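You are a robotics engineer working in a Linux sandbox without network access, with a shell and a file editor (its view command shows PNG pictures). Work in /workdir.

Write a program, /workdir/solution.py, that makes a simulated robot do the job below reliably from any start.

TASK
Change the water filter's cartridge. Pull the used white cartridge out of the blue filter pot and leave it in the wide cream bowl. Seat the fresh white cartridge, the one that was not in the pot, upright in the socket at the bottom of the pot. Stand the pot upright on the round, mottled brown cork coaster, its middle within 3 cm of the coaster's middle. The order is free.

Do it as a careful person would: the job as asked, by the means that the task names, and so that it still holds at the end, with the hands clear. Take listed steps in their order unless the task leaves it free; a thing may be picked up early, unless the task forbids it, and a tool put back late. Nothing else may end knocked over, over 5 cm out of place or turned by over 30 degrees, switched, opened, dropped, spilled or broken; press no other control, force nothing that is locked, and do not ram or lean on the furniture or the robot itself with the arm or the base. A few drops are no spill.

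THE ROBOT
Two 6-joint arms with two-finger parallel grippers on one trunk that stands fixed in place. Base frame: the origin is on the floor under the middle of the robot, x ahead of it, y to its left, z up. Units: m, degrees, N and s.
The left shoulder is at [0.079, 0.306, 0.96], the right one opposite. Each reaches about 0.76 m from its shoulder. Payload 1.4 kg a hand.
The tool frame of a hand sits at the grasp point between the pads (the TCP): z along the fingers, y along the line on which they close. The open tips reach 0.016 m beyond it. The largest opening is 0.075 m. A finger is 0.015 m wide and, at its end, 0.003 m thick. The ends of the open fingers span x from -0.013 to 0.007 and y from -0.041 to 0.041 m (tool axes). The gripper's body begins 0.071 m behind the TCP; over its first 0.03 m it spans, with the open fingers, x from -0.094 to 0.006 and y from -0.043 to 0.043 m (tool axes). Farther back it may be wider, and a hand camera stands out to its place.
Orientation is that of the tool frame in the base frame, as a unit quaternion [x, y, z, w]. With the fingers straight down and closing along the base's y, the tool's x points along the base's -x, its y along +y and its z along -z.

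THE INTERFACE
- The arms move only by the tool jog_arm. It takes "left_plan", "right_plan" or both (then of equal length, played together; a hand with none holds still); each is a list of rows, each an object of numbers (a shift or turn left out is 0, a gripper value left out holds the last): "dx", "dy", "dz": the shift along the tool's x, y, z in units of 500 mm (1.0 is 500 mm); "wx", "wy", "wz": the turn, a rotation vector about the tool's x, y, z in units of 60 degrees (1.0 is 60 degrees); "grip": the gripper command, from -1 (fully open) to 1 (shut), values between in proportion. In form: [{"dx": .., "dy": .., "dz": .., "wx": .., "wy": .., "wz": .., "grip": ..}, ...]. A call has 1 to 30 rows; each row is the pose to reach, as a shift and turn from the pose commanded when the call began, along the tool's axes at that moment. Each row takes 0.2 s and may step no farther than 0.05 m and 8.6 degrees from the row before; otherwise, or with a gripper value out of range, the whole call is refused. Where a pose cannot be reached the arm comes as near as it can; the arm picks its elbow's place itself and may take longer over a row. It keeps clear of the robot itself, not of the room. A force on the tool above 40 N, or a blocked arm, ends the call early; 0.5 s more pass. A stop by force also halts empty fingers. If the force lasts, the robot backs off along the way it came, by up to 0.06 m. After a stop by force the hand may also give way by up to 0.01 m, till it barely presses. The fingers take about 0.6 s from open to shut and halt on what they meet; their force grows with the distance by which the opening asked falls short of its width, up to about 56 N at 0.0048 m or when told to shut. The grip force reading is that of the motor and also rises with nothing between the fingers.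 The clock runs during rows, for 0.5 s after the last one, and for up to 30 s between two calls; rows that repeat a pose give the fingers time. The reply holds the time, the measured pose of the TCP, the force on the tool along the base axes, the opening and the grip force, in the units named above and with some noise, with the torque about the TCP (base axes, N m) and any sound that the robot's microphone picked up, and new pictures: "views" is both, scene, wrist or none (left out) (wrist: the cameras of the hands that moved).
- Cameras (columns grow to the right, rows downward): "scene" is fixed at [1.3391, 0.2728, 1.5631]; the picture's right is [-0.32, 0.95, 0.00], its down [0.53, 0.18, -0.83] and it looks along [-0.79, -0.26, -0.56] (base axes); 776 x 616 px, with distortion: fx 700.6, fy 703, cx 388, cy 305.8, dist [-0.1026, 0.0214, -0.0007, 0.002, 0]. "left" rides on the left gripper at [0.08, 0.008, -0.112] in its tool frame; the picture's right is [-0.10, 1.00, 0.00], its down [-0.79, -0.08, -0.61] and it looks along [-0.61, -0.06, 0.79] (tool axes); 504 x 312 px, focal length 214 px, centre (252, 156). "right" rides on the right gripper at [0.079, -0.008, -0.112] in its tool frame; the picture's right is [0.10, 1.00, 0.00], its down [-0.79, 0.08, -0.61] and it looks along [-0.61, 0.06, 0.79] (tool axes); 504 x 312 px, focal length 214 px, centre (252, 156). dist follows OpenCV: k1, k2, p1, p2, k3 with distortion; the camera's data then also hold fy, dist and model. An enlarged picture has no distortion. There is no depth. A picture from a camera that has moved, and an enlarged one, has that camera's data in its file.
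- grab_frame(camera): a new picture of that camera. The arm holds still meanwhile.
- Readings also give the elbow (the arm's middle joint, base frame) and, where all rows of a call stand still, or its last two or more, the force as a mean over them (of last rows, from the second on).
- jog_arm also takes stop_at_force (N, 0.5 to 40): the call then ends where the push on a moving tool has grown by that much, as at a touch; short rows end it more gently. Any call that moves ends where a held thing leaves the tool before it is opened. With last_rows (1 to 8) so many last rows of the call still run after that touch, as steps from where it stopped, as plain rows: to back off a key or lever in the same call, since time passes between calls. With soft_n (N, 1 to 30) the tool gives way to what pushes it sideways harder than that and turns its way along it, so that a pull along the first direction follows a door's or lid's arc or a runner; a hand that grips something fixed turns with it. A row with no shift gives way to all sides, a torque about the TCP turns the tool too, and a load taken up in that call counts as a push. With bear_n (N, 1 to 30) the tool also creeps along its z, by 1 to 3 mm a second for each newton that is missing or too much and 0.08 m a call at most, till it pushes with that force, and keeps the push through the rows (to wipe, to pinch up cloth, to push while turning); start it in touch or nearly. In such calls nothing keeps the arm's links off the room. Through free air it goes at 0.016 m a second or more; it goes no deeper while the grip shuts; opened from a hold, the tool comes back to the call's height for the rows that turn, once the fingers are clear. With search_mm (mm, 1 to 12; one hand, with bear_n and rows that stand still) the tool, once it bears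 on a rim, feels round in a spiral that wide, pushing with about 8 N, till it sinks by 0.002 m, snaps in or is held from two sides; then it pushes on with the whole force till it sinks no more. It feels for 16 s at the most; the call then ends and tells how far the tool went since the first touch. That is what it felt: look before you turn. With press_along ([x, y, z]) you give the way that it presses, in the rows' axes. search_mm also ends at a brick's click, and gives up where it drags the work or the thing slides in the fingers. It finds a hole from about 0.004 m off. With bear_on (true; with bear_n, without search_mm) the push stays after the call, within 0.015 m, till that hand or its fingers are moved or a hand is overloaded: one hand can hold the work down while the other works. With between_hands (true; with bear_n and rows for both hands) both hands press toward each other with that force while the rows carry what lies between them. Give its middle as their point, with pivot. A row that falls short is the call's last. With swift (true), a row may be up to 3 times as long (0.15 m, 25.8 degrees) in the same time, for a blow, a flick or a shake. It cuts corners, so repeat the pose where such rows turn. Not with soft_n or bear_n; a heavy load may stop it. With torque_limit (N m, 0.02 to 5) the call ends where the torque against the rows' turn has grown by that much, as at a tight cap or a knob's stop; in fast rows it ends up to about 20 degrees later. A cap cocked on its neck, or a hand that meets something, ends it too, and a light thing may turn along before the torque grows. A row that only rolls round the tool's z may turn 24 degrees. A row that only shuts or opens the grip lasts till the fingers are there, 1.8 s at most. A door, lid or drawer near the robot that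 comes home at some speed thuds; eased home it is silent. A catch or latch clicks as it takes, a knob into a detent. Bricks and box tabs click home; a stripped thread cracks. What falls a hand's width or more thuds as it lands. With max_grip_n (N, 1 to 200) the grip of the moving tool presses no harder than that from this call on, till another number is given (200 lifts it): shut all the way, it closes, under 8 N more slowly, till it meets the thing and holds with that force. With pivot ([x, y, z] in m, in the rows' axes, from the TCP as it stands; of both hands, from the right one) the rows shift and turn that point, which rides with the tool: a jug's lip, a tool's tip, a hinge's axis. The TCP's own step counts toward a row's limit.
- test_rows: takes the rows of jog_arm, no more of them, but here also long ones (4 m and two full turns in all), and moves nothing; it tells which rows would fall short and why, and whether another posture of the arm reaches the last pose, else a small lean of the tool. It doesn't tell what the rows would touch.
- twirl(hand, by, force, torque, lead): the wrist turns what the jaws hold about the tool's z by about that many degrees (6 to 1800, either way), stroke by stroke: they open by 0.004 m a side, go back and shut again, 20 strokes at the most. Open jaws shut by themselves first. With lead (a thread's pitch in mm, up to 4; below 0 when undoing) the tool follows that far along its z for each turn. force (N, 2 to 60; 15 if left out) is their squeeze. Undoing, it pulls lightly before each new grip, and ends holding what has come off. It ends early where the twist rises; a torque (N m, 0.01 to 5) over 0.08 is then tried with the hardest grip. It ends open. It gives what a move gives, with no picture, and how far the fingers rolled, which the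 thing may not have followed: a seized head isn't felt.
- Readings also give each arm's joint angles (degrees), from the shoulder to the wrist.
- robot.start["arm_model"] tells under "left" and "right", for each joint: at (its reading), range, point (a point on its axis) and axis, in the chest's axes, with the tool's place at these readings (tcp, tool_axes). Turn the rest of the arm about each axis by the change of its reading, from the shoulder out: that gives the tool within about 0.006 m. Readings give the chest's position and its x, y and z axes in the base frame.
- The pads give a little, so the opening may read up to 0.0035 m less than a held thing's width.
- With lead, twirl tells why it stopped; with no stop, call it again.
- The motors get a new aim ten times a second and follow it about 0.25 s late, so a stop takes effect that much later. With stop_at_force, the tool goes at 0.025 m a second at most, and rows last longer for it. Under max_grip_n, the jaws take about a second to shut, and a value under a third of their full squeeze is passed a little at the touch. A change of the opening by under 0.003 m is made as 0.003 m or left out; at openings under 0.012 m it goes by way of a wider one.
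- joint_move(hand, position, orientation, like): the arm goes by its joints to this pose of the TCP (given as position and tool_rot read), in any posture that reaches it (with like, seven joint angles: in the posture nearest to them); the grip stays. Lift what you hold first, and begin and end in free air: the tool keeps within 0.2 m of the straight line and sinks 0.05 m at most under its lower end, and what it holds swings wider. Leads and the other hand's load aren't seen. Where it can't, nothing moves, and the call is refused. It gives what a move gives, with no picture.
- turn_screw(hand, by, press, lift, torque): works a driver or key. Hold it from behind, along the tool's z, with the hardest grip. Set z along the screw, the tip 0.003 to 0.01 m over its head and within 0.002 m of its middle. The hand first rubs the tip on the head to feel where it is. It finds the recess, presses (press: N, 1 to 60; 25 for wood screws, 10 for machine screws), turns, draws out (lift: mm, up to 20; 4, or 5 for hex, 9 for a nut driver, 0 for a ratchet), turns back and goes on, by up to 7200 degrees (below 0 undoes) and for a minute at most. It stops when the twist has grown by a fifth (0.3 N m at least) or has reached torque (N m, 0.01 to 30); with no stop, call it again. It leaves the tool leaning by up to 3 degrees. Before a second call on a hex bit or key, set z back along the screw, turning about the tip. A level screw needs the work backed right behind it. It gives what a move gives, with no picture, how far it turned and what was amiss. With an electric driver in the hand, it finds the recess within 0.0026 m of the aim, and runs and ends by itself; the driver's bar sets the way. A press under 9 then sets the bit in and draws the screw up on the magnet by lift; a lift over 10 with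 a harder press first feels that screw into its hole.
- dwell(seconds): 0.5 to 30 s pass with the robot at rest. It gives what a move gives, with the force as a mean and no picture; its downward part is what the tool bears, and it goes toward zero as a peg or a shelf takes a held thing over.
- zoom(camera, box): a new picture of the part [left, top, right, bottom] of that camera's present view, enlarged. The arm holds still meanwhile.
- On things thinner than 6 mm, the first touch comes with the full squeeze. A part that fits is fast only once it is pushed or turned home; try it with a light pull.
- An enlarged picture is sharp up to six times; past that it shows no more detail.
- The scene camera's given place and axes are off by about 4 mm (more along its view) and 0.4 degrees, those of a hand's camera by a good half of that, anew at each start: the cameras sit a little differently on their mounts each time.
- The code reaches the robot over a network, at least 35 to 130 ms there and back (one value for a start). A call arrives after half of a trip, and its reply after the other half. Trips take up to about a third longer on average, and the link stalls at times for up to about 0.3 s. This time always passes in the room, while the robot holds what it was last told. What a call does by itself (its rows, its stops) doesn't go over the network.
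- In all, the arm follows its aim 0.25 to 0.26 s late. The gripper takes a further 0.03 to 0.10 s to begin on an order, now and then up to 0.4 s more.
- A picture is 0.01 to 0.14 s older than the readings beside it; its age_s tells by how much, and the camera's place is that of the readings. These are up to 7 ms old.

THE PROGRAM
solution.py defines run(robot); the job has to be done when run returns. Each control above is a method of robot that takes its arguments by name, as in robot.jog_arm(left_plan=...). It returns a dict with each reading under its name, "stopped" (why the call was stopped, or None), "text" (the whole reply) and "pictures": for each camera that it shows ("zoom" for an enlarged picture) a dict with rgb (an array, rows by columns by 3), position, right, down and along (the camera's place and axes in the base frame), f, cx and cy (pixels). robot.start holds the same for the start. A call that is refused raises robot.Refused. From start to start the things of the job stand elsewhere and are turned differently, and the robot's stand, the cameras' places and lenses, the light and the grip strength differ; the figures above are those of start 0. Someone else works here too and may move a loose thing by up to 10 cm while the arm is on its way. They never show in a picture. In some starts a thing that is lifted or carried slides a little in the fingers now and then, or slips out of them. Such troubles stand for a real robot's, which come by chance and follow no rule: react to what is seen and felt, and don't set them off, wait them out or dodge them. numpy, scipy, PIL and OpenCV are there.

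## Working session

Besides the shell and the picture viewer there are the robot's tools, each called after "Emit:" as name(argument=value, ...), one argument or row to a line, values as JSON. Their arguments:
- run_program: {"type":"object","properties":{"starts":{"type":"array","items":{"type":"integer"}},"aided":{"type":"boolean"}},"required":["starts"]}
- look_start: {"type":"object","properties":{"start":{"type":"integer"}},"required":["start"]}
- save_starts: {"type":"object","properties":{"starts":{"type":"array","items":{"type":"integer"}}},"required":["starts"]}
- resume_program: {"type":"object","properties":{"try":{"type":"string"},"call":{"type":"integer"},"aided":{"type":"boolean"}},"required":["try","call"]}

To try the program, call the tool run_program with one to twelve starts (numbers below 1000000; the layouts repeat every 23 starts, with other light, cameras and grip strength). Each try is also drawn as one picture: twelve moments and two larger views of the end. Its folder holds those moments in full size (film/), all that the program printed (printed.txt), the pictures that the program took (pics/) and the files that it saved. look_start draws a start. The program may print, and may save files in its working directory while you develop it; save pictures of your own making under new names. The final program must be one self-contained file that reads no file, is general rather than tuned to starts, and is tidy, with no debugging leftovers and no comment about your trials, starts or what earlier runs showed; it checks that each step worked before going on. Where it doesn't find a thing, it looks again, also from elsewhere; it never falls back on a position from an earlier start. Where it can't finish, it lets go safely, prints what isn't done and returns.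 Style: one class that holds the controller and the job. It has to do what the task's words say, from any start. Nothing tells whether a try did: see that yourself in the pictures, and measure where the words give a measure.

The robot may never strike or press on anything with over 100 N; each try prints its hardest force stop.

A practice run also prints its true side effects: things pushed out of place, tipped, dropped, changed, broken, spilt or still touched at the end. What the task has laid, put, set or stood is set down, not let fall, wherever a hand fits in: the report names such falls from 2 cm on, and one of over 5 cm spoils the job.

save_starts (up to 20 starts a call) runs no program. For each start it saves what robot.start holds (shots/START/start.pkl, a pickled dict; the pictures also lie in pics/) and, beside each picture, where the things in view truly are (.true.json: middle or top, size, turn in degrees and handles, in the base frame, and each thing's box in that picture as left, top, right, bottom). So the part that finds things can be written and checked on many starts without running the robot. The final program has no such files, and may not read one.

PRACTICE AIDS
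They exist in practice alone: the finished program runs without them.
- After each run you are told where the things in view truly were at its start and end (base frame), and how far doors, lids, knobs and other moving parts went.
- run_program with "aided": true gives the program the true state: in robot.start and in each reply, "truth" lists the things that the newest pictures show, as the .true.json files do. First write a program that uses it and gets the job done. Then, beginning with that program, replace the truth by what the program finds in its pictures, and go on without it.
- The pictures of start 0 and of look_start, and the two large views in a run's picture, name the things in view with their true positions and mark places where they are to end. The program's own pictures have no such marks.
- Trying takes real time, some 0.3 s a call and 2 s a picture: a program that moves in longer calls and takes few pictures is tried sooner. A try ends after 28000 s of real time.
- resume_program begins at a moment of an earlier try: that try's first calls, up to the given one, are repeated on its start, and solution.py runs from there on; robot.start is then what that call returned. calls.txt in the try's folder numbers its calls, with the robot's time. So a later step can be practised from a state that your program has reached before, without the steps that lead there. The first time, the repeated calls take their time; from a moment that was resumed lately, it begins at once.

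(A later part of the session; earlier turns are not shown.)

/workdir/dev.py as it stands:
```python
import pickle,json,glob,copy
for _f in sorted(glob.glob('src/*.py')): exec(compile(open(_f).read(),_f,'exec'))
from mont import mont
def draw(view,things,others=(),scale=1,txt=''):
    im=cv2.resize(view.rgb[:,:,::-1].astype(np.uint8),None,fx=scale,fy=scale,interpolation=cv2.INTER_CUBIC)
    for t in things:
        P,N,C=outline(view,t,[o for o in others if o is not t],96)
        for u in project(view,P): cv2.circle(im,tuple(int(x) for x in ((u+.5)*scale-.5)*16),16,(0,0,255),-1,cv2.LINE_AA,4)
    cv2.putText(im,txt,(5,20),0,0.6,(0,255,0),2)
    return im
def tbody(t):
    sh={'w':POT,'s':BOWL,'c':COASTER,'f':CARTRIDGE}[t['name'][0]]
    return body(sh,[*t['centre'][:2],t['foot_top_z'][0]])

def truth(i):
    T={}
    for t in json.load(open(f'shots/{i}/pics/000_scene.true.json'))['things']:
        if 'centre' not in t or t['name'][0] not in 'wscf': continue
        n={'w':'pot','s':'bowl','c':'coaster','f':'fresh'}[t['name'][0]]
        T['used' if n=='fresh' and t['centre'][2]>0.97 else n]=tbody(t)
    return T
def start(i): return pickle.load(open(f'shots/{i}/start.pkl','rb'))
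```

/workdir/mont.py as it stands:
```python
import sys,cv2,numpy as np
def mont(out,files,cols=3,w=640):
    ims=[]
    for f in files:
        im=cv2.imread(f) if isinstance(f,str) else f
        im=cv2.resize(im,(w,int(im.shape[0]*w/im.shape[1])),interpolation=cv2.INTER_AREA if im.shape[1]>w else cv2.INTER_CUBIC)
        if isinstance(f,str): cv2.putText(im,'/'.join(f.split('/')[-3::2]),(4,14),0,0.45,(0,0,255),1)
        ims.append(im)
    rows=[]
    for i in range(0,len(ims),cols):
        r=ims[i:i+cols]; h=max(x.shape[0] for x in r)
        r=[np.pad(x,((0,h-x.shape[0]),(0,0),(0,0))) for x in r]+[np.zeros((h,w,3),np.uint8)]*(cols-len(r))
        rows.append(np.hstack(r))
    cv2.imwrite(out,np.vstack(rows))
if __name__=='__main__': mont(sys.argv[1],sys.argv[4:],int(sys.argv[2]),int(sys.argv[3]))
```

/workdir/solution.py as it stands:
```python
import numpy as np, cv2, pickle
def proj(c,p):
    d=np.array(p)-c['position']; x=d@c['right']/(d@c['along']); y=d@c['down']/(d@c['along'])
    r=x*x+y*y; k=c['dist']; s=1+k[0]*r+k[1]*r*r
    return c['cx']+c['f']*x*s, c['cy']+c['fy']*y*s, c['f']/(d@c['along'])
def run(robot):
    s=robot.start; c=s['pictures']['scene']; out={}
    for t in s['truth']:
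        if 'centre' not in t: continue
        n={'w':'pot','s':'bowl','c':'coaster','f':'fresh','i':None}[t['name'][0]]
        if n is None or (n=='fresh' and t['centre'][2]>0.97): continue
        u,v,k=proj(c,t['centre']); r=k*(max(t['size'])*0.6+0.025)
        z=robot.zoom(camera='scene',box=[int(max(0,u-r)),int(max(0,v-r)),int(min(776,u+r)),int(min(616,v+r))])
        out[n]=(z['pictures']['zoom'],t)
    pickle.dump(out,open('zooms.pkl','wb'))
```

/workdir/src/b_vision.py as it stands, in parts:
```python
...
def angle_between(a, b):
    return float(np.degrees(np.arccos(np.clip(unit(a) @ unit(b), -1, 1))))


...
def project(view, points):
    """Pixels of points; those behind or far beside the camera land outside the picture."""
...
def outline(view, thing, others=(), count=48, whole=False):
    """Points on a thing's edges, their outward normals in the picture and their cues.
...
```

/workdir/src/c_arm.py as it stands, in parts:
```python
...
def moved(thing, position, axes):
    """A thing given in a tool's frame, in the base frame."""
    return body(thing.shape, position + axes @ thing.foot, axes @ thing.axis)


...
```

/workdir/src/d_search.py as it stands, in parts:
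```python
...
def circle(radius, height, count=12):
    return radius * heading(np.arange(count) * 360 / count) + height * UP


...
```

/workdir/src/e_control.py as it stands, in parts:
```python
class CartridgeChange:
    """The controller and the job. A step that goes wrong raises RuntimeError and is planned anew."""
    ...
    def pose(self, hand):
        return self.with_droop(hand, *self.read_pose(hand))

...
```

```bash
cd /workdir && cat src/e_control.py src/f_plan.py
```

```text
class CartridgeChange:
    """The controller and the job. A step that goes wrong raises RuntimeError and is planned anew."""

    def __init__(self, robot):
        self.robot = robot
        self.reading = robot.start
        self.scene = make_view(robot.start["pictures"]["scene"])
        self.arms, self.lenses = {}, {}
        for hand in HANDS:
            position, axes = self.read_pose(hand)
            lens = make_view(robot.start["pictures"][hand])
            self.arms[hand] = make_arm(robot.start["arm_model"][hand], np.array(robot.start["chest position"]),
                                       lens, position, axes)
            lens.eye, lens.axes = (lens.eye - position) @ axes, lens.axes @ axes
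            self.lenses[hand] = lens
        # How far each hand truly hangs below its reading, and how it is turned about its outward and left axes.
        self.droop = {hand: Record(drop=0.008, twist=np.radians([0.0, 3.0, 0.0])) for hand in HANDS}
        self.scene_shift = np.zeros(3)
        self.tone = None
        self.things = {}
        self.held = None

    # ------------------------------------------------------------ poses

    def read_pose(self, hand):
        return (np.array(self.reading[hand + "_position"]),
                Rotation.from_quat(self.reading[hand + "_tool_rot"]).as_matrix())

    def with_droop(self, hand, position, axes, sign=1):
        """The true pose for a read one; with sign -1 the reverse."""
        droop = self.droop[hand]
        twist = upright_frame(azimuth_of(self.arms[hand], position)) @ droop.twist
        return position - sign * droop.drop * UP, turn(sign * twist) @ axes

    def pose(self, hand):
        return self.with_droop(hand, *self.read_pose(hand))

    def width(self, hand):
        return self.reading[hand + "_width"]

    def load(self, hand):
        return self.held.load if self.held and self.held.hand == hand else None

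    def others(self, *names):
        """All things that lie about, but for the named ones."""
        names += (self.held.name,) if self.held else ()
        if "pot" in names:
            names += tuple(name for name in ("used", "fresh") if self.in_pot(name))
        return [thing for name, thing in self.things.items() if name not in names]

    def clearance(self, hand, pose, things, opening, load=None, hollow=False):
        """The least distance of an arm and its load from the counter and the things, for each pose."""
        points, radii = arm_balls(self.arms[hand], *pose, opening)
        room = (points[..., 2] - radii).min(-1) - COUNTER_Z
        if load is not None:
            extra = pose[0][..., None, :] + surface_points(load) @ np.swapaxes(pose[1], -1, -2)
            room = np.minimum(room, extra[..., 2].min(-1) - COUNTER_Z)
            points, radii = np.concatenate([points, extra], -2), np.r_[radii, np.zeros(extra.shape[-2])]
        for thing in things:
            room = np.minimum(room, (gap(thing, points, hollow and thing.shape is POT) - radii).min(-1))
        return room

    def reach_cost(self, hand, pose):
        arm = self.arms[hand]
        joints, slack = solve_joints(arm, *self.with_droop(hand, *pose, -1))
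        spare = np.minimum(joints - arm.limits[:, 0], arm.limits[:, 1] - joints).min(-1)
        return tightness(slack, 0.02) + tightness(spare, np.radians(7))

    def pose_cost(self, hand, pose, things, opening, load=None, hollow=False):
        """Zero for an easy pose, more near the arm's limits or near things, UNFIT beyond."""
        return self.reach_cost(hand, pose) + tightness(self.clearance(hand, pose, things, opening, load, hollow), 0.015)

    # ------------------------------------------------------------ moving

    def send(self, hand, rows, **options):
        self.reading = self.robot.jog_arm(**{hand + "_plan": rows}, **options)
        return self.reading["stopped"]

    def follow(self, hand, path, step, **options):
        """Play a path from the present pose on. Returns why it was stopped, if it was."""
        positions, axes = paced(self.with_droop(hand, *path, -1), step)
        origin, frame = self.read_pose(hand)
        for first in range(0, len(positions), 29):
            part = slice(first, first + 29)
            values = np.hstack([(positions[part] - origin) @ frame / 0.5,
                                np.degrees(rotvec(frame.T @ axes[part])) / 60])
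            rows = [dict(zip(("dx", "dy", "dz", "wx", "wy", "wz"), row)) for row in values.tolist()]
            if self.send(hand, rows + rows[-1:], **options):
                return self.reading["stopped"]
            origin, frame = positions[part][-1], axes[part][-1]
        return None

    def go(self, hand, path, step):
        """Play a path on which nothing should be met or lost."""
        stopped = self.follow(hand, path, step)
        self.check_held()
        if stopped:
            raise RuntimeError(f"the {hand} hand was stopped: {stopped}")

    def line(self, hand, goal, step=0.015, within=0.004):
        """Go straight to a pose, and make up for what the soft joints leave short."""
        for _ in range(4):
            self.go(hand, straight(self.pose(hand), goal), step)
            if np.linalg.norm(self.pose(hand)[0] - goal[0]) < within:
                break

    def shift(self, hand, offset, step=0.012):
        position, axes = self.pose(hand)
        self.go(hand, straight((position, axes), (position + offset, axes)), step)

    def travel(self, hand, goal, step=0.035, level=False):
        """Go to a pose by the shortest way that keeps clear of things; level keeps the load from tilting."""
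        arm, start, load = self.arms[hand], self.pose(hand), self.load(hand)
        ends = [solve_joints(arm, *self.with_droop(hand, *pose, -1))[0] for pose in (start, goal)]
        routes = [straight(start, goal)]
        side = np.cross(UP, unit((goal[0] - start[0]) * [1, 1, 0]))
        half = tuple(part[len(part) // 2] for part in routes[0])
        for offset in (-0.12, -0.06, 0.06, 0.12):
            via = (half[0] + offset * side, half[1])
            routes.append(joined([straight(start, via), straight(via, goal)]))
        for height in (0.04, 0.08, 0.14):
            top = max(start[0][2], goal[0][2]) + height
            stops = [start, *((np.r_[pose[0][:2], top], pose[1]) for pose in (start, goal)), goal]
            routes.append(joined(map(straight, stops, stops[1:])))
        if not level:
            vias = [[[], [q + [0, 0.2, 0, 0, 0, 0]], [q + [0, 0.45, 0, 0, 0, 0]],
                     [q + [0, 0.3, 0, 0, 0, 0], np.r_[q[0], 1.85, 1.4, 1.1, 0, 0]]] for q in ends]
            for out, back in itertools.product(*vias):
                stops = [ends[0], *out, *back[::-1], ends[1]]
                joints = np.vstack([np.linspace(a, b, int(np.abs(b - a).max() / 0.02) + 2)
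                                    for a, b in zip(stops, stops[1:])])
                routes.append(self.with_droop(hand, *solve_pose(arm, joints)[:2]))
        things = self.others(*(["coaster"] if load is None or load.shape is POT else []))
        costs = []
        for route in routes:
            room = self.clearance(hand, route, things, self.width(hand), load)
            covered = np.r_[0, np.cumsum(np.linalg.norm(np.diff(route[0], axis=0), axis=1))]
            wanted = np.minimum(np.minimum(room[0] + 0.15 * covered, room[-1] + 0.15 * (covered[-1] - covered)), 0.03)
            reach = self.reach_cost(hand, route)
            costs.append(covered[-1] + 40 * np.max(wanted - room) + 0.2 * (reach.max() - max(reach[0], reach[-1]))
                         + UNFIT * (room.min() < min(0.002, room[0] - 0.002, room[-1] - 0.002)))
        if min(costs) > UNFIT / 10:
            raise RuntimeError(f"no clear way for the {hand} hand")
        self.go(hand, routes[int(np.argmin(costs))], step)
        if np.linalg.norm(self.pose(hand)[0] - goal[0]) > 0.006:
            self.line(hand, goal, within=0.006)

    def set_opening(self, hand, opening):
        if abs(self.width(hand) - opening) > 0.004 or opening == 0:
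            self.send(hand, [{"grip": 1 - 2 * opening / FULL_OPENING}] * 3)

    def check_held(self):
        """Notice when the fingers have shut on nothing."""
        if self.held and self.width(self.held.hand) < self.held.width * 0.4:
            held, self.held = self.held, None
            self.things[held.name] = moved(held.load, *self.pose(held.hand))
            raise RuntimeError(f"the {held.name} slipped out of the fingers")

    def raise_hands(self):
        """Bring hands that hang beside the counter straight up, and then draw them in."""
        for hand in HANDS:
            position, axes = self.pose(hand)
            if position[2] < COUNTER_Z + 0.06:
                self.shift(hand, (COUNTER_Z + 0.07 - position[2]) * UP, 0.03)

    def park(self, hand, avoid=None):
        """Fold an arm outward, where it hides the least from the scene camera."""
        arm = self.arms[hand]
        azimuths = np.sign(arm.base[1]) * np.array([25.0, 50.0, 75.0, 100.0, 120.0])
        poses = arm.base * [1, 1, 0] + 0.27 * heading(azimuths) + 1.13 * UP, tool_axes(azimuths, 40.0)
        marks = [surface_points(thing) for thing in self.things.values()]
        x, y = grid(np.arange(0.35, 0.9, 0.05), np.arange(-0.5, 0.4, 0.05))
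        marks.append(np.stack([x, y, 0 * x + COUNTER_Z], -1))
        centres, radii = arm_balls(arm, *poses, self.width(hand))
        costs = np.abs(azimuths) / 2000 + self.pose_cost(hand, poses, self.others(), self.width(hand))
        for points in marks:
            beside = np.cross((centres - self.scene.eye)[:, :, None], unit(points - self.scene.eye))
            costs += (np.linalg.norm(beside, axis=-1) < radii[:, None] + 0.02).any(1).mean(-1)
        present = np.linalg.norm(poses[0] - self.pose(hand)[0], axis=1) < 0.03
        k = np.argmin(costs + (UNFIT if avoid else -0.05) * present)
        if not present[k]:
            self.travel(hand, (poses[0][k], poses[1][k]))

    # ------------------------------------------------------------ looking

    def picture(self, camera, thing=None, margin=0.03):
        """A new view in the base frame, enlarged round a thing if one is given, with the arms masked."""
        if camera == "scene":
            whole = Record(**{**vars(self.scene), "eye": self.scene.eye + self.scene_shift})
        else:
            position, axes = self.pose(camera)
            lens = self.lenses[camera]
            whole = Record(**{**vars(lens), "eye": position + axes @ lens.eye, "axes": lens.axes @ axes.T})
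        box = np.zeros(4)
        if thing is not None:
            pixels = project(whole, surface_points(thing))
            border = margin * pixels_per_metre(whole, middle(thing))
            box = np.clip([pixels.min(0) - border, pixels.max(0) + border], 0, whole.size).ravel()
        extent = box[2:] - box[:2]
        if extent.min() > 16 and (extent / whole.size).max() < 0.75:
            view = make_view(self.robot.zoom(camera=camera, box=[int(b) for b in box])["pictures"]["zoom"])
        else:
            view = make_view(self.robot.grab_frame(camera=camera)["pictures"][camera])
        if camera == "scene":
            view.eye = view.eye + self.scene_shift
            for hand in HANDS:
                paint_mask(view, *arm_balls(self.arms[hand], *self.pose(hand), self.width(hand)))
        else:
            read, frame = self.read_pose(camera)
            view.eye, view.axes = position + axes @ frame.T @ (view.eye - read), view.axes @ frame @ axes.T
            balls = hand_balls(self.arms[camera], self.width(camera))[:19]
            paint_mask(view, position + balls[:, :3] @ axes.T, balls[:, 3])
        return view

    def in_view(self, *names):
        """The things that could hide the named ones."""
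        things = [thing for name, thing in self.things.items()
                  if name not in names and not (self.held and self.held.name == name)]
        if self.held and self.held.name not in names:
            things.append(moved(self.held.load, *self.pose(self.held.hand)))
        return things

    def sight(self, hand, name, span=0.03, view=None):
        """Measure a standing thing with a hand's camera, and by it how the hand droops. Returns the view or None."""
        guess = self.things[name]
        view = view or self.picture(hand, guess, span + 0.01)
        seen = fit(view, guess, self.in_view(name), span, (span, span, 0.008), 3.0)
        position, _ = self.pose(hand)
        fix = turn_onto(seen.axis, guess.axis)
        foot = position + fix @ (seen.foot - position)
        drop = foot[2] - guess.foot[2]
        if seen.support < 0.55 or seen.count < 45 or angle_between(seen.axis, guess.axis) > 8 or abs(drop) > 0.025:
            return None
        droop = self.droop[hand]
        droop.twist = droop.twist + rotvec(fix) @ upright_frame(azimuth_of(self.arms[hand], position))
        droop.drop += drop
        view.eye, view.axes = position + fix @ (view.eye - position) - drop * UP, view.axes @ fix.T
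        self.place(name, body(guess.shape, foot - drop * UP, guess.axis))
        return view

    def place(self, name, thing):
        """Note a thing's new pose; what is in the pot goes along with it."""
        if name == "pot" and name in self.things:
            for content in ("used", "fresh"):
                if self.in_pot(content):
                    self.things[content].foot += thing.foot - self.things[name].foot
        self.things[name] = body(thing.shape, thing.foot, thing.axis)

    def look_pose(self, hand, thing, near):
        """A pose, like the one given, from which the hand's camera looks down on a thing's top."""
        position, axes = near
        forward = unit(np.cross(axes[:, 1], UP))
        back, up, dip = grid(np.arange(0.0, 0.19, 0.03), np.arange(0.03, 0.16, 0.02), np.arange(-40, 21, 10))
        poses = (position - np.outer(back, forward) + np.outer(up, UP),
                 turn(np.outer(np.radians(dip), np.cross(forward, UP))) @ axes)
        lens = self.lenses[hand]
        points = surface_points(thing)
        top = points[points[:, 2] > points[:, 2].max() - 0.07]
        framed = in_picture(lens, project(lens, (top - poses[0][:, None]) @ poses[1]), 12).mean(1)
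        sight = poses[0] + poses[1] @ lens.eye - [*thing.foot[:2], points[:, 2].max()]
        elevation = np.degrees(np.arcsin(unit(sight)[:, 2]))
        costs = (self.pose_cost(hand, poses, self.others(), self.width(hand) + 0.02) + 3 * (back + up)
                 + np.abs(dip) / 80 + 4 * (1 - framed) + np.maximum(22 - elevation, 0) / 10)
        k = np.argmin(costs)
        if costs[k] >= UNFIT:
            raise RuntimeError(f"the {hand} hand cannot get a look")
        return poses[0][k], poses[1][k]

    def sight_load(self, hand, view=None, span=0.012, lean=8.0):
        """Measure how the held thing sits in the fingers. Returns whether it was seen."""
        guess = moved(self.held.load, *self.pose(hand))
        view = view or self.picture(hand, guess, 0.02)
        seen = fit(view, guess, self.in_view(self.held.name), span, (0.008,) * 3, lean)
        if seen.support < 0.5 or seen.count < 45:
            return False
        self.held.load = in_tool_frame(seen, *self.pose(hand))
        return True

    def align_scene(self, name):
        """Shift the scene camera's frame so that it sees a thing where a hand's camera has just seen it."""
        thing = self.things[name]
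        seen = fit(self.picture("scene", thing, 0.04), thing, self.in_view(name), 0.03, (0.02, 0.02, 0.001), 0.5)
        if seen.support > 0.5 and seen.count > 70:
            offset = (thing.foot - seen.foot) * [1, 1, 0]
            self.scene_shift += offset
            for other in self.others(name):
                other.foot += offset

    def confirm(self, name, guess, span=0.01):
        """Fit a thing closely in an enlarged scene picture; None if the picture does not bear it out."""
        seen = fit(self.picture("scene", guess, span + 0.015), guess, self.in_view(name), span,
                   (0.02, 0.02, 0.001), 0.5)
        if seen.support < 0.6 or seen.count < 30:
            return None
        return body(guess.shape, np.r_[seen.foot[:2], guess.foot[2]], guess.axis)

    def locate(self, name, view):
        """Find a standing thing with the scene camera: where it was, or else anywhere. Returns whether it was."""
        known = self.things.get(name)
        if known is not None:
            seen = fit(view, known, self.in_view(name), 0.012, (0.01, 0.01, 0.001), 0.5)
            if seen.support > 0.7 and seen.count > 30 and flat_distance(seen.foot, known.foot) < 0.015:
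                return True
        shape = SHAPES[name]
        masked = Record(**{**vars(view), "mask": view.mask.copy()})
        paint_mask(masked, things=[thing for thing in self.in_view(name, "used", "fresh")
                                   if thing.shape is POT and shape is not POT])
        for score, guess in search(masked, shape, None if shape is POT else self.tone, keep=4):
            crowded = any(flat_distance(guess.foot, other.foot) < 0.8 * other.shape.radius
                          for other in self.others(name, "coaster"))
            seen = None if score < 0.15 or (crowded and shape is CARTRIDGE) else self.confirm(name, guess)
            if seen:
                self.place(name, seen)
                return True
        return False

    def in_pot(self, name):
        return (name in self.things and "pot" in self.things
                and flat_distance(middle(self.things[name]), self.things["pot"].foot) < POT.radius)

    def in_bowl(self, name):
        return flat_distance(middle(self.things[name]), self.things["bowl"].foot) < BOWL.radius - 0.02

    def on_coaster(self):
        return flat_distance(self.things["pot"].foot, self.things["coaster"].foot) < 0.018

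    def survey(self):
        """Bring all that is known up to date with the scene camera."""
        view = self.picture("scene")
        for name in ("pot", "bowl", "coaster", "fresh"):
            if self.in_pot(name) and name == "fresh":
                continue
            if not self.locate(name, view) and not (name == "coaster" and name in self.things and self.on_coaster()):
                raise RuntimeError(f"the {name} is not to be seen")
            if name == "pot" and self.tone is None:
                self.tone = counter_tone(view, [self.things["pot"]])
                self.things["used"] = body(CARTRIDGE, self.things["pot"].foot + SOCKET_FLOOR * UP)

    # ------------------------------------------------------------ planning

    def knob_grips(self, hand, name, thing):
        """Tool poses that take a cartridge by its knob, and their costs."""
        knob = thing.foot + KNOB * thing.axis
        turns = np.arange(-45, 46, 15) if thing.axis[2] > 0.9 else np.arange(-120, 121, 15)
        swing, tilt, askew, short = grid(turns, np.arange(0, 91, 5), [0, -12, 12, -24, 24, -36, 36], [0, 0.004, 0.008])
        azimuth = azimuth_of(self.arms[hand], knob) + swing
        along = thing.axis @ tool_axes(azimuth, tilt)
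        square = np.degrees(np.arctan(along[:, 1] / (along[:, 0] + 1e-9)))
        axes = tool_axes(azimuth, tilt, square + askew)
        position = knob - short[:, None] * axes[:, :, 2]
        things = self.others(name, "coaster")
        cost = np.abs(swing) / 150 + np.abs(askew) / 24 + short / 0.012 + np.abs(tilt - 45) / 150
        cost += self.pose_cost(hand, (position, axes), things, KNOB_OPENING, hollow=True)
        cost += self.pose_cost(hand, (position - 0.035 * axes[:, :, 2], axes), things, KNOB_OPENING, hollow=True) / 2
        cost += UNFIT * ((axes[:, :, 2] @ thing.axis) > 0.15)
        return position, axes, cost

    def rim_grips(self, hand, name, thing):
        """Tool poses that take the pot by its rim, with the fingers along the wall, and their costs."""
        swing, tilt, side = grid(np.arange(-45, 46, 15), np.arange(25, 76, 5), [-1, 1])
        azimuth = azimuth_of(self.arms[hand], thing.foot) + swing + 7 * side
        depth = np.interp(tilt, [45, 75], [0.013, 0.004])
        position = (thing.foot + np.outer(POT.height - depth, UP) + 0.066 * side[:, None] * heading(azimuth + 90)
                    + np.interp(tilt, [45, 75], [0.0, 0.010])[:, None] * heading(azimuth))
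        axes = tool_axes(azimuth, tilt)
        things = self.others(name, "coaster")
        cost = np.abs(swing) / 150 + (np.maximum(tilt - 45, 0) / 25) ** 2 + np.abs(tilt - 45) / 150
        cost += self.pose_cost(hand, (position, axes), things, RIM_OPENING)
        cost += self.pose_cost(hand, (position - 0.06 * axes[:, :, 2], axes), things, RIM_OPENING) / 2
        return position, axes, cost

    def plan_stand(self, hand, name, load, foot):
        """The best way to stand a load at a point: its cost, azimuth and lean."""
        swing, lean = grid(np.arange(-45, 46, 15), [0] if load.shape is POT else [0, -5, 5, -10, 10, -15, 15, -20, 20])
        azimuth = azimuth_of(self.arms[hand], foot) + swing
        rest = foot + np.outer(load.shape.outer[1][0] * np.abs(np.sin(np.radians(lean))), UP)
        position, axes = tool_for(load, rest, azimuth, lean)
        things = self.others(name, "coaster")
        cost = np.abs(swing) / 150 + (lean / 14) ** 2 + self.pose_cost(hand, (position, axes), things, KNOB_OPENING)
        cost += self.reach_cost(hand, (position + 0.025 * UP, axes)) / 2
        cost += self.pose_cost(hand, (position - 0.05 * axes[:, :, 2], axes), things, KNOB_OPENING) / 2
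        k = np.argmin(cost)
        return Record(cost=cost[k], foot=rest[k], azimuth=azimuth[k], lean=lean[k])

    def plan_socket(self, hand, name, load):
        """The best way to lower a cartridge upright into the pot: its cost and azimuth."""
        foot = self.things["pot"].foot
        swing = np.arange(-45, 46, 15)
        azimuth = azimuth_of(self.arms[hand], foot) + swing
        things = self.others("used", "fresh", "coaster")
        cost = np.abs(swing) / 150
        cost += self.pose_cost(hand, tool_for(load, foot + SOCKET_FLOOR * UP, azimuth), things, KNOB_OPENING, hollow=True)
        cost += self.reach_cost(hand, tool_for(load, foot + 0.085 * UP, azimuth))
        cost += np.min([self.reach_cost(hand, tool_for(load, foot + 0.145 * UP, azimuth, lean)) + lean / 25
                        for lean in (0, 5, 10, 15, 20)], axis=0)
        k = np.argmin(cost)
        return Record(cost=cost[k], azimuth=azimuth[k])

    def plan_bowl(self, hand, name, load):
        """The best way to set a cartridge down in the bowl, so that it falls or tips as little as can be."""
        bowl = self.things["bowl"]
        ahead, aside, swing, lean = grid(np.arange(-0.09, 0.01, 0.015), np.arange(-0.06, 0.07, 0.03), [-20, 0, 20],
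                                         [-85, -70, -50, -30, -12, 0, 6, 12, 18, 24, 32, 50, 70, 85])
        toward = azimuth_of(self.arms[hand], bowl.foot)
        foot = bowl.foot + np.outer(ahead, heading(toward)) + np.outer(aside, heading(toward + 90))
        position, axes = tool_for(load, foot, toward + swing, lean)
        points = position[:, None] + surface_points(load) @ np.swapaxes(axes, 1, 2)
        radius, height = cylindrical(bowl, points)
        rise = (np.interp(radius, BOWL.inner[1][1:], BOWL.inner[0][1:]) - height).max(1)
        position, foot = position + np.outer(rise, UP), foot + np.outer(rise, UP)
        off_centre = np.hypot(ahead, aside)
        fall = rise + 0.044 * np.cos(np.radians(lean)) - BOWL.inner[0][0] - 0.025
        stays = (np.abs(lean) < 20) & (off_centre < 0.07)
        things = self.others(name, "coaster")
        cost = np.abs(swing) / 150 + (off_centre / 0.1) ** 2 + np.where(stays, (lean / 20) ** 2, 0.6 + fall / 0.02)
        cost += self.pose_cost(hand, (position, axes), things, KNOB_OPENING)
        cost += self.reach_cost(hand, (position + 0.03 * UP, axes)) / 2
        k = np.argmin(cost)
        return Record(cost=cost[k], foot=foot[k], azimuth=toward + swing[k], lean=lean[k])

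    def plan_pick(self, name, purpose, hands=HANDS):
        """The hand and grip with which a thing is best taken; purpose(hand, name, load) plans what follows."""
        thing = self.things[name]
        best = Record(cost=np.inf)
        for hand in hands:
            positions, axes, costs = (self.rim_grips if thing.shape is POT else self.knob_grips)(hand, name, thing)
            onward = {}
            for k in np.argsort(costs):
                if costs[k] >= min(best.cost, UNFIT):
                    break
                load = self.as_gripped(thing, positions[k], axes[k])
                key = (*np.round(load.axis * 15), np.round(load.foot[1] * 20))
                if key not in onward:
                    onward[key] = purpose(hand, name, load).cost
                    if thing.shape is CARTRIDGE and self.in_pot(name) and thing.axis[2] > 0.9:
                        onward[key] += self.plan_socket(hand, name, load).cost
                if costs[k] + onward[key] < best.cost:
                    best = Record(cost=costs[k] + onward[key], hand=hand, pose=(positions[k], axes[k]))
        return best

    @staticmethod
    def as_gripped(thing, position, axes):
        """A thing in the tool's frame once the pads have shut; they square a knob up with themselves."""
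        load = in_tool_frame(thing, position, axes)
        if thing.shape is CARTRIDGE:
            knob, axis = (load.foot + KNOB * load.axis) * [1, 0, 1], unit(load.axis * [1, 0, 1])
            load = body(CARTRIDGE, knob - KNOB * axis, axis)
        return load

    def standing_at(self, foot):
        return lambda hand, name, load: self.plan_stand(hand, name, load, foot)

    def cost_with(self, name, thing, plan):
        """The cost of a plan if a thing stood elsewhere."""
        actual = self.things
        self.things = {key: body(other.shape, other.foot, other.axis) for key, other in actual.items()}
        self.place(name, thing)
        cost = plan().cost
        self.things = actual
        return cost

    def free_spots(self, name):
        """Points with room for a thing on the part of the counter that things have stood on, handiest first."""
        x, y = grid(np.arange(0.25, 0.9, 0.04), np.arange(-0.7, 0.7, 0.04))
        spots = np.stack([x, y, 0 * x + COUNTER_Z], -1)
        hull = cv2.convexHull(np.array(self.firm_ground, np.float32))
        depth = np.array([cv2.pointPolygonTest(hull, tuple(spot[:2]), True) for spot in spots])
        room = np.min([cylindrical(thing, spots)[0] - thing.shape.radius for thing in self.others(name)], axis=0)
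        room -= SHAPES[name].radius
        good = (depth > SHAPES[name].outer[1][0]) & (room > 0.03)
        far = np.min([np.linalg.norm((spots - arm.base)[:, :2], axis=1) for arm in self.arms.values()], axis=0)
        return spots[good][np.argsort((far - np.minimum(room, 0.1))[good])]

    def plan_relay(self, name, purpose, bound):
        """A spot at which to stand a thing and take it anew, if that costs less than bound."""
        best = Record(cost=bound, spot=None)
        for spot in self.free_spots(name)[:24]:
            if flat_distance(spot, self.things[name].foot) < 0.03 and self.things[name].axis[2] > 0.9:
                continue
            cost = 0.4 + self.cost_with(name, body(SHAPES[name], spot), lambda: self.plan_pick(name, purpose))
            if cost < best.cost:
                cost += self.plan_pick(name, self.standing_at(spot)).cost
            if cost < best.cost:
                best = Record(cost=cost, spot=spot)
        return best.spot
```

```bash
cd /workdir && cat src/g_job.py
```

```text
    # ------------------------------------------------------------ handling

    def sight_content(self, view, name):
        """Measure a cartridge that stands in the pot. Returns whether it was seen."""
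        seen = fit(view, self.things[name], self.in_view(name), 0.008, (0.004, 0.004, 0.004), 2.0)
        if seen.support < 0.6 or seen.count < 25:
            return False
        self.place(name, seen)
        return True

    def pick(self, name, purpose):
        """Take hold of a thing, measuring it with the hand's camera on the way. Returns the hand."""
        plan = self.plan_pick(name, purpose)
        if plan.cost >= UNFIT:
            raise RuntimeError(f"the {name} is out of reach")
        hand = plan.hand
        mark = "pot" if self.in_pot(name) else name
        self.set_opening(hand, RIM_OPENING if name == "pot" else KNOB_OPENING)
        for _ in range(3):
            before = self.things[mark].foot
            self.travel(hand, self.look_pose(hand, self.things[mark], plan.pose))
            view = self.sight(hand, mark, 0.04)
            if view is None:
                raise RuntimeError(f"the {mark} is no longer where it was seen")
            if mark != name and not self.sight_content(view, name):
                raise RuntimeError(f"the {name} cartridge is not standing in the pot")
            plan = self.plan_pick(name, purpose, [hand])
            if plan.cost >= UNFIT:
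                raise RuntimeError(f"the {name} is out of the {hand} hand's reach")
            if flat_distance(before, self.things[mark].foot) < 0.03:
                break
        if mark == "pot" and not self.scene_shift.any():
            self.align_scene(mark)
        offset, axes = plan.pose[0] - self.things[name].foot, plan.pose[1]
        back = 0.06 if name == "pot" else 0.035
        self.travel(hand, (self.things[name].foot + offset - back * axes[:, 2], axes), 0.02)
        if self.sight(hand, mark, 0.015) is None:
            raise RuntimeError(f"the {mark} is no longer where it was seen")
        goal = self.things[name].foot + offset
        self.line(hand, (goal - 0.016 * axes[:, 2], axes), 0.01, 0.004)
        self.line(hand, (goal, axes), 0.006, 0.0025)
        load = self.as_gripped(self.things[name], *self.pose(hand))
        self.set_opening(hand, 0.0)
        width = self.width(hand)
        if not (0.0012 < width < 0.018 if name == "pot" else 0.009 < width < 0.024):
            self.back_off(hand)
            raise RuntimeError(f"the fingers shut to {width:.4f} m, not on the {name}")
        self.held = Record(hand=hand, name=name, load=load, width=width)
        return hand

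    def lower(self, hand, goal, beyond=0.006):
        """Lower the load to a pose, or a little beyond it, till it rests. Returns how far above the pose that is."""
        self.line(hand, (goal[0] + 0.012 * UP, goal[1]), 0.008, 0.003)
        aim = self.pose(hand)[0][2]
        while True:
            position, axes = self.pose(hand)
            lag = position[2] - aim
            if lag > 0.006 or position[2] < goal[0][2] - beyond:
                return position[2] - goal[0][2]
            aim -= 0.004
            self.go(hand, straight((position, axes), (np.r_[goal[0][:2], position[2] - 0.004], goal[1])), 0.004)

    def back_off(self, hand, distance=0.05):
        """Open the fingers and draw them back along themselves."""
        self.set_opening(hand, RIM_OPENING)
        self.shift(hand, -distance * self.pose(hand)[1][:, 2])

    def release(self, hand):
        """Let go of the load where it rests."""
        held, self.held = self.held, None
        thing = moved(held.load, *self.pose(hand))
        self.place(held.name, thing)
        self.back_off(hand, 0.06 if thing.shape is POT else 0.045)

    def stand(self, hand, foot):
        """Carry the load, low and upright, to a point and stand it there."""
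        name = self.held.name
        plan = self.plan_stand(hand, name, self.held.load, foot)
        if plan.cost >= UNFIT:
            raise RuntimeError(f"the {name} cannot be stood there as it is held")
        above = plan.foot + 0.016 * UP
        self.travel(hand, tool_for(self.held.load, above, plan.azimuth, plan.lean), 0.018, name == "pot")
        self.sight_load(hand)
        plan = self.plan_stand(hand, name, self.held.load, foot)
        self.lower(hand, tool_for(self.held.load, plan.foot, plan.azimuth, plan.lean))
        self.release(hand)
        self.place(name, body(SHAPES[name], np.r_[self.things[name].foot[:2], foot[2]]))

    def lift(self, hand):
        """Raise the load off the counter, or out of the pot, and see how it hangs."""
        name = self.held.name
        if name != "pot" and self.in_pot(name):
            pot = self.things["pot"]
            azimuth = self.plan_socket(hand, name, self.held.load).azimuth
            self.shift(hand, 0.04 * UP, 0.008)
            self.line(hand, tool_for(self.held.load, pot.foot + 0.085 * UP, azimuth), within=0.006)
            self.line(hand, self.over_pot(hand, azimuth), within=0.006)
        else:
            position, axes = self.pose(hand)
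            inward = -heading(azimuth_of(self.arms[hand], position))
            ways = position + 0.022 * UP + np.outer([0.0, 0.01, 0.02], inward)
            k = np.argmin(self.reach_cost(hand, (ways, np.array([axes] * 3))) + [0, 0.1, 0.2])
            self.line(hand, (ways[k], axes), 0.008, 0.006)
        self.sight_load(hand)

    def over_pot(self, hand, azimuth):
        """The pose that holds a cartridge clear above the pot's middle, as upright as the arm allows."""
        lean = np.arange(0, 26, 5)
        poses = tool_for(self.held.load, self.things["pot"].foot + 0.145 * UP, azimuth, lean)
        k = np.argmin(self.reach_cost(hand, poses) + lean / 25)
        return poses[0][k] - 0.04 * np.sin(np.radians(lean[k])) * -heading(azimuth), poses[1][k]

    def relay(self, name, purpose):
        """Stand a thing at a handier spot if it is awkward to take it straight to its end. Returns whether."""
        direct = self.plan_pick(name, purpose).cost
        spot = self.plan_relay(name, purpose, min(direct, UNFIT)) if direct > 1.2 else None
        if spot is None:
            return False
        hand = self.pick(name, self.standing_at(spot))
        self.lift(hand)
        self.stand(hand, spot)
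        return True

    # ------------------------------------------------------------ the job

    def move_pot(self):
        def purpose(hand, name, load):
            return self.plan_stand(hand, name, load, self.things["coaster"].foot + COASTER.height * UP)

        if self.relay("pot", purpose):
            return
        hand = self.pick("pot", purpose)
        self.lift(hand)
        self.locate("coaster", self.picture("scene"))
        self.stand(hand, self.things["coaster"].foot + COASTER.height * UP)

    def discard_used(self):
        hand = self.pick("used", self.plan_bowl)
        self.lift(hand)
        self.locate("bowl", self.picture("scene"))
        plan = self.plan_bowl(hand, "used", self.held.load)
        if plan.cost >= UNFIT:
            raise RuntimeError("the bowl is out of reach")
        self.travel(hand, tool_for(self.held.load, plan.foot + 0.03 * UP, plan.azimuth, plan.lean), 0.025)
        self.lower(hand, tool_for(self.held.load, plan.foot, plan.azimuth, plan.lean), 0.015)
        self.release(hand)

    def seat_fresh(self):
        if self.relay("fresh", self.plan_socket):
            return
        hand = self.pick("fresh", self.plan_socket)
        self.lift(hand)
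        plan = self.plan_socket(hand, "fresh", self.held.load)
        self.travel(hand, self.over_pot(hand, plan.azimuth), 0.025)
        for height in (0.085, 0.055, None):
            view = self.sight(hand, "pot", 0.02, self.picture(hand))
            if view is None:
                raise RuntimeError("the pot is no longer where it was seen")
            if height:
                self.sight_load(hand, view, 0.006, 4.0)
                self.line(hand, tool_for(self.held.load, self.things["pot"].foot + height * UP, plan.azimuth), 0.01, 0.003)
        foot = self.things["pot"].foot
        self.line(hand, tool_for(self.held.load, foot + (SOCKET_TOP + 0.006) * UP, plan.azimuth), 0.005, 0.002)
        short = self.lower(hand, tool_for(self.held.load, foot + SOCKET_FLOOR * UP, plan.azimuth))
        if short > 0.008:
            raise RuntimeError("the cartridge does not go into the socket")
        self.release(hand)

    def next_step(self):
        """The step that is due, or None when all is done."""
        if not self.on_coaster():
            on_coaster = body(POT, self.things["coaster"].foot + COASTER.height * UP)
            if self.in_pot("used"):
                later = self.cost_with("pot", on_coaster, lambda: self.plan_pick("used", self.plan_bowl))
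                if self.plan_pick("used", self.plan_bowl).cost + 1 < later:
                    return self.discard_used
            return self.move_pot
        if not self.in_bowl("used"):
            return self.discard_used
        if not self.in_pot("fresh"):
            return self.seat_fresh
        return None

    def run(self):
        self.survey()
        self.firm_ground = [point[:2] for thing in self.things.values()
                            for point in thing.foot + circle(thing.shape.outer[1][0], 0.0)]
        self.raise_hands()
        for _ in range(7):
            for hand in HANDS:
                self.park(hand)
            self.survey()
            step = self.next_step()
            if step is None:
                print("Done.")
                return
            step()


def run(robot):
    CartridgeChange(robot).run()
```

```bash
cd /workdir && python3 - <<'E'
s=open('dev.py').read()
s=s.replace("for _f in sorted(glob.glob('src/*.py')): exec(compile(open(_f).read(),_f,'exec'))","_src=''.join(open(_f).read() for _f in sorted(glob.glob('src/*.py')))\nopen('tmp/built.py','w').write(_src)\nexec(compile(_src,'tmp/built.py','exec'))")
open('dev.py','w').write(s)
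E
export OMP_NUM_THREADS=1 OPENBLAS_NUM_THREADS=1; (timeout 550 python3 t5.py 0 12 > tmp/a.txt 2>&1 & timeout 550 python3 t5.py 12 23 > tmp/b.txt 2>&1; wait); cat tmp/a.txt tmp/b.txt
```

```text
 0 pot l 0.00 r0.58 t45 sw1 ro0 | used now 1.77 later l 1.24 r0.41 t45 sw0 ro0 rho0.060 lean18 | fresh r 0.89 r0.67 t60 sw0 ro0 2s
 1 pot l 0.00 r0.48 t45 sw-1 ro-0 | used now 0.62 later l 0.62 r0.33 t45 sw0 ro0 rho0.045 lean12 | fresh l 0.42 r0.64 t55 sw0 ro0 1s
 2 pot l 0.00 r0.50 t45 sw-0 ro-0 | used now 0.42 later l 0.33 r0.39 t45 sw0 ro0 rho0.045 lean6 | fresh l 0.25 r0.64 t50 sw0 ro-0 1s
 3 pot l 0.07 r0.60 t50 sw1 ro0 | used now 1.52 later l 0.65 r0.42 t45 sw0 ro-0 rho0.045 lean12 | fresh r 0.90 r0.66 t55 sw0 ro0 1s
 4 pot r 0.25 r0.64 t55 sw-1 ro0 | used now 99.00 later l 0.30 r0.43 t45 sw-0 ro0 rho0.045 lean6 | fresh UNFIT via [0.61 0.14]l 2.14 r0.74 t80 sw-0 ro0 then l 0.00 r0.57 t45 sw0 ro0 6s
 5 pot l 0.00 r0.53 t45 sw-0 ro0 | used now 0.36 later l 0.12 r0.29 t45 sw0 ro0 rho0.015 lean6 | fresh r 3.28 r0.69 t60 sw0 ro-21 via [0.41 0.02]r 0.17 r0.70 t70 sw0 ro0 then l 0.00 r0.45 t45 sw0 ro0 6s
 6 pot l 0.00 r0.59 t45 sw-1 ro0 | used now 1.41 later l 0.72 r0.47 t50 sw0 ro0 rho0.030 lean12 | fresh r 1.29 r0.67 t60 sw0 ro0 via [ 0.53 -0.06]r 0.10 r0.67 t60 sw0 ro0 then l 0.00 r0.59 t45 sw-0 ro0 5s
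 7 pot l 0.00 r0.51 t45 sw-0 ro0 | used now 0.80 later l 0.80 r0.43 t50 sw-0 ro0 rho0.045 lean12 | fresh r 0.53 r0.61 t50 sw-0 ro0 1s
 8 pot l 0.00 r0.52 t45 sw-0 ro-0 | used now 1.13 later l 1.13 r0.36 t50 sw0 ro-0 rho0.060 lean12 | fresh UNFIT via [0.53 0.02]r 0.24 r0.72 t75 sw0 ro0 then l 0.00 r0.55 t45 sw0 ro0 5s
 9 pot l 0.00 r0.54 t45 sw-0 ro0 | used now 1.23 later l 1.03 r0.42 t50 sw0 ro-0 rho0.060 lean12 | fresh r 1.15 r0.59 t60 sw0 ro0 1s
10 pot r 0.00 r0.43 t45 sw-2 ro0 | used now 0.57 later r 0.57 r0.35 t45 sw0 ro0 rho0.045 lean12 | fresh r 0.89 r0.67 t60 sw-0 ro0 1s
11 pot l 0.33 r0.63 t55 sw-16 ro0 | used now 3.15 later l 0.50 r0.46 t45 sw0 ro0 rho0.030 lean12 | fresh r 1.30 r0.61 t60 sw-0 ro0 via [ 0.53 -0.06]r 0.03 r0.61 t50 sw-0 ro0 then l 0.00 r0.59 t45 sw0 ro0 4s
12 pot l 0.00 r0.48 t45 sw-1 ro-0 | used now 0.46 later l 0.46 r0.36 t45 sw0 ro0 rho0.030 lean12 | fresh l 0.32 r0.64 t50 sw0 ro0 1s
13 pot l 0.19 r0.61 t50 sw16 ro0 | used now 5.52 later l 3.34 r0.48 t45 sw0 ro-0 rho0.090 lean32 | fresh UNFIT via [0.57 0.02]r 0.03 r0.61 t50 sw0 ro0 then l 0.01 r0.58 t45 sw0 ro0 6s
14 pot r 0.00 r0.46 t45 sw-1 ro0 | used now 1.42 later l 0.71 r0.51 t50 sw0 ro-0 rho0.030 lean12 | fresh r 0.13 r0.63 t50 sw0 ro0 1s
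15 pot r 0.09 r0.51 t50 sw0 ro0 | used now 2.51 later l 1.34 r0.49 t50 sw0 ro0 rho0.045 lean18 | fresh UNFIT via [ 0.53 -0.1 ]r 3.35 r0.77 t85 sw15 ro-36 then l 0.13 r0.62 t50 sw0 ro0 6s
16 pot l 0.00 r0.53 t45 sw-0 ro0 | used now 1.46 later l 1.26 r0.36 t50 sw-0 ro0 rho0.045 lean18 | fresh r 1.15 r0.65 t60 sw0 ro0 1s
17 pot l 0.00 r0.50 t45 sw-0 ro-0 | used now 0.23 later l 0.03 r0.36 t45 sw0 ro-0 rho0.015 lean0 | fresh r 0.89 r0.67 t60 sw0 ro0 1s
18 pot l 0.00 r0.53 t45 sw-0 ro0 | used now 0.49 later l 0.27 r0.40 t45 sw-0 ro0 rho0.030 lean6 | fresh l 0.48 r0.66 t55 sw0 ro0 1s
19 pot r 0.00 r0.41 t45 sw-2 ro0 | used now 1.59 later l 1.49 r0.55 t50 sw-0 ro0 rho0.045 lean18 | fresh r 0.42 r0.65 t55 sw-0 ro0 1s
20 pot l 0.00 r0.51 t45 sw-0 ro0 | used now 0.93 later l 0.93 r0.35 t50 sw0 ro0 rho0.045 lean12 | fresh r 1.01 r0.65 t55 sw0 ro0 1s
21 pot l 0.00 r0.51 t45 sw-0 ro0 | used now 0.80 later l 0.80 r0.35 t50 sw-0 ro0 rho0.045 lean12 | fresh r 1.21 r0.63 t60 sw0 ro0 via [0.57 0.02]r 0.03 r0.63 t50 sw0 ro0 then l 0.00 r0.58 t45 sw0 ro0 5s
22 pot l 0.00 r0.51 t45 sw-0 ro-0 | used now 1.05 later l 1.05 r0.38 t50 sw0 ro0 rho0.060 lean12 | fresh l 0.99 r0.68 t60 sw-0 ro0 1s
```

```bash
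cd /workdir && cat > debug.py <<'E'


# ================= development wrapper (not part of the final program)
import time as _time, traceback as _tb, pickle as _pickle
_state = Record(truth={}, n=0, me=None, depth=0)
np.set_printoptions(precision=4, suppress=True, linewidth=200)


def _note_truth(reply):
    for t in reply.get("truth") or []:
        if isinstance(t, dict) and "centre" in t:
            _state.truth[t["name"]] = t


class _Robot:
    def __init__(self, robot):
        self._r = robot
        self.start = robot.start
        self.Refused = robot.Refused
        self.calls = 0
        _note_truth(robot.start)

    def __getattr__(self, name):
        f = getattr(self._r, name)
        def call(**k):
            self.calls += 1
            r = f(**k)
            _note_truth(r)
            if name in ("jog_arm", "dwell"):
                hs = [h for h in HANDS if h + "_plan" in k] or list(HANDS)
                extra = [x for x in r if "reach" in x or "sound" in x or "heard" in x]
                for h in hs:
                    _log(f"#{self.calls} {name} {h} n={len(k.get(h + '_plan', []))} t={r.get('t')} p={r[h + '_position']} F={r[h + '_contact_force']} w={r[h + '_width']} g={r[h + '_grip_force']}",
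                         r["stopped"] or "", *[f"{x}: {r[x]}" for x in extra])
            return r
        return call


def _log(*a):
    print("  " * _state.depth + " ".join(str(x) for x in a))


def _fmt(a):
    if isinstance(a, Record) and hasattr(a, "foot") and hasattr(a, "axis"):
        return f"<{a.foot} {a.axis}>"
    if isinstance(a, Record) and hasattr(a, "rgb"):
        return "view"
    if isinstance(a, Record):
        return "{" + ", ".join(f"{k}={_fmt(v)}" for k, v in vars(a).items()) + "}"
    if isinstance(a, tuple) and len(a) == 2 and getattr(a[1], "shape", None) == (3, 3):
        return f"({a[0]} z={a[1][:, 2]})"
    if callable(a):
        return getattr(a, "__name__", "f")
    if isinstance(a, float):
        return f"{a:.4f}"
    return str(a)


_fit = fit
def fit(view, guess, others=(), *a, **k):
    seen = _fit(view, guess, others, *a, **k)
    _state.n += 1
    name = [n for n, s in SHAPES.items() if s is guess.shape][0]
    _log(f"fit[{_state.n}] {name} d={(seen.foot - guess.foot) * 1000} lean={angle_between(seen.axis, guess.axis):.1f} sup={seen.support:.2f} n={seen.count}")
    im = np.ascontiguousarray(view.rgb[:, :, ::-1].astype(np.uint8))
    for t, col in ((guess, (0, 255, 255)), (seen, (0, 0, 255))):
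        P = outline(view, t, others, 64)[0]
        for u in project(view, P):
            cv2.circle(im, tuple(int(x) for x in u * 16), 16, col, -1, cv2.LINE_AA, 4)
    cv2.putText(im, f"{_state.n} {name} {seen.support:.2f} {seen.count}", (5, 20), 0, 0.6, (0, 255, 0), 2)
    cv2.imwrite(f"fit_{_state.n:03d}.jpg", im)
    if DUMP:
        _pickle.dump((Record(**{**vars(view), "slopes": {}, "rgb": view.rgb.astype(np.uint8), "mask": view.mask.astype(np.uint8)}), name, vars(guess), [vars(o) for o in others], a, k), open(f"fit_{_state.n:03d}.pkl", "wb"))
    return seen


def _wrap(name):
    f = getattr(CartridgeChange, name)
    def g(self, *a, **k):
        _state.me = self
        _log(f"> {name}", *map(_fmt, a))
        _state.depth += 1
        t0 = _time.process_time()
        try:
            r = f(self, *a, **k)
        except Exception as e:
            _state.depth -= 1
            _log(f"! {name}: {e!r}")
            raise
        _state.depth -= 1
        more = ""
        if name == "sight":
            d = self.droop[a[0]]
            more = f"drop={d.drop * 1000:.1f} twist={np.degrees(d.twist)} thing={_fmt(self.things[a[1]])}"
        if name in ("sight_load", "pick") and self.held:
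            l = self.held.load
            more = f"load={_fmt(l)} knob={(l.foot + KNOB * l.axis) * 1000} world={_fmt(moved(l, *self.pose(self.held.hand)))}"
        if r is not None or more:
            _log(f"< {name}", _fmt(r), more, f"cpu={_time.process_time() - t0:.1f}")
        if name in ("survey",):
            for n, t in self.things.items():
                _log("   known", n, _fmt(t))
        if name in ("survey", "sight", "sight_load") and _state.truth:
            for n, t in _state.truth.items():
                if name == "survey" or t != _seen.get(n):
                    _log("   truth", n, t["centre"], t.get("foot_top_z"), {k: v for k, v in t.items() if k in ("lean", "tilt", "up", "axis")})
                _seen[n] = t
        return r
    setattr(CartridgeChange, name, g)


_seen = {}
DUMP = True
for _n in _LOGGED:
    if hasattr(CartridgeChange, _n):
        _wrap(_n)


def run(robot):
    try:
        CartridgeChange(_Robot(robot)).run()
    except Exception:
        print(_tb.format_exc())
E
cat > build.sh <<'E'
#!/bin/bash
# build.sh [final]
cd /workdir
if [ "$1" = final ]; then cat src/*.py > solution.py; else
{ cat src/*.py; echo; echo "_LOGGED = '''survey park travel sight sight_load sight_content align_scene locate pick lower release stand lift relay move_pot discard_used seat_fresh plan_relay recover check_seated check_discarded find_fallen scan insert'''.split()"; cat debug.py; [ -n "$1" ] && cat "$1"; } > solution.py; fi
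python3 -m py_compile solution.py && wc -l solution.py
E
chmod +x build.sh && ./build.sh
```

```text
1379 solution.py
```

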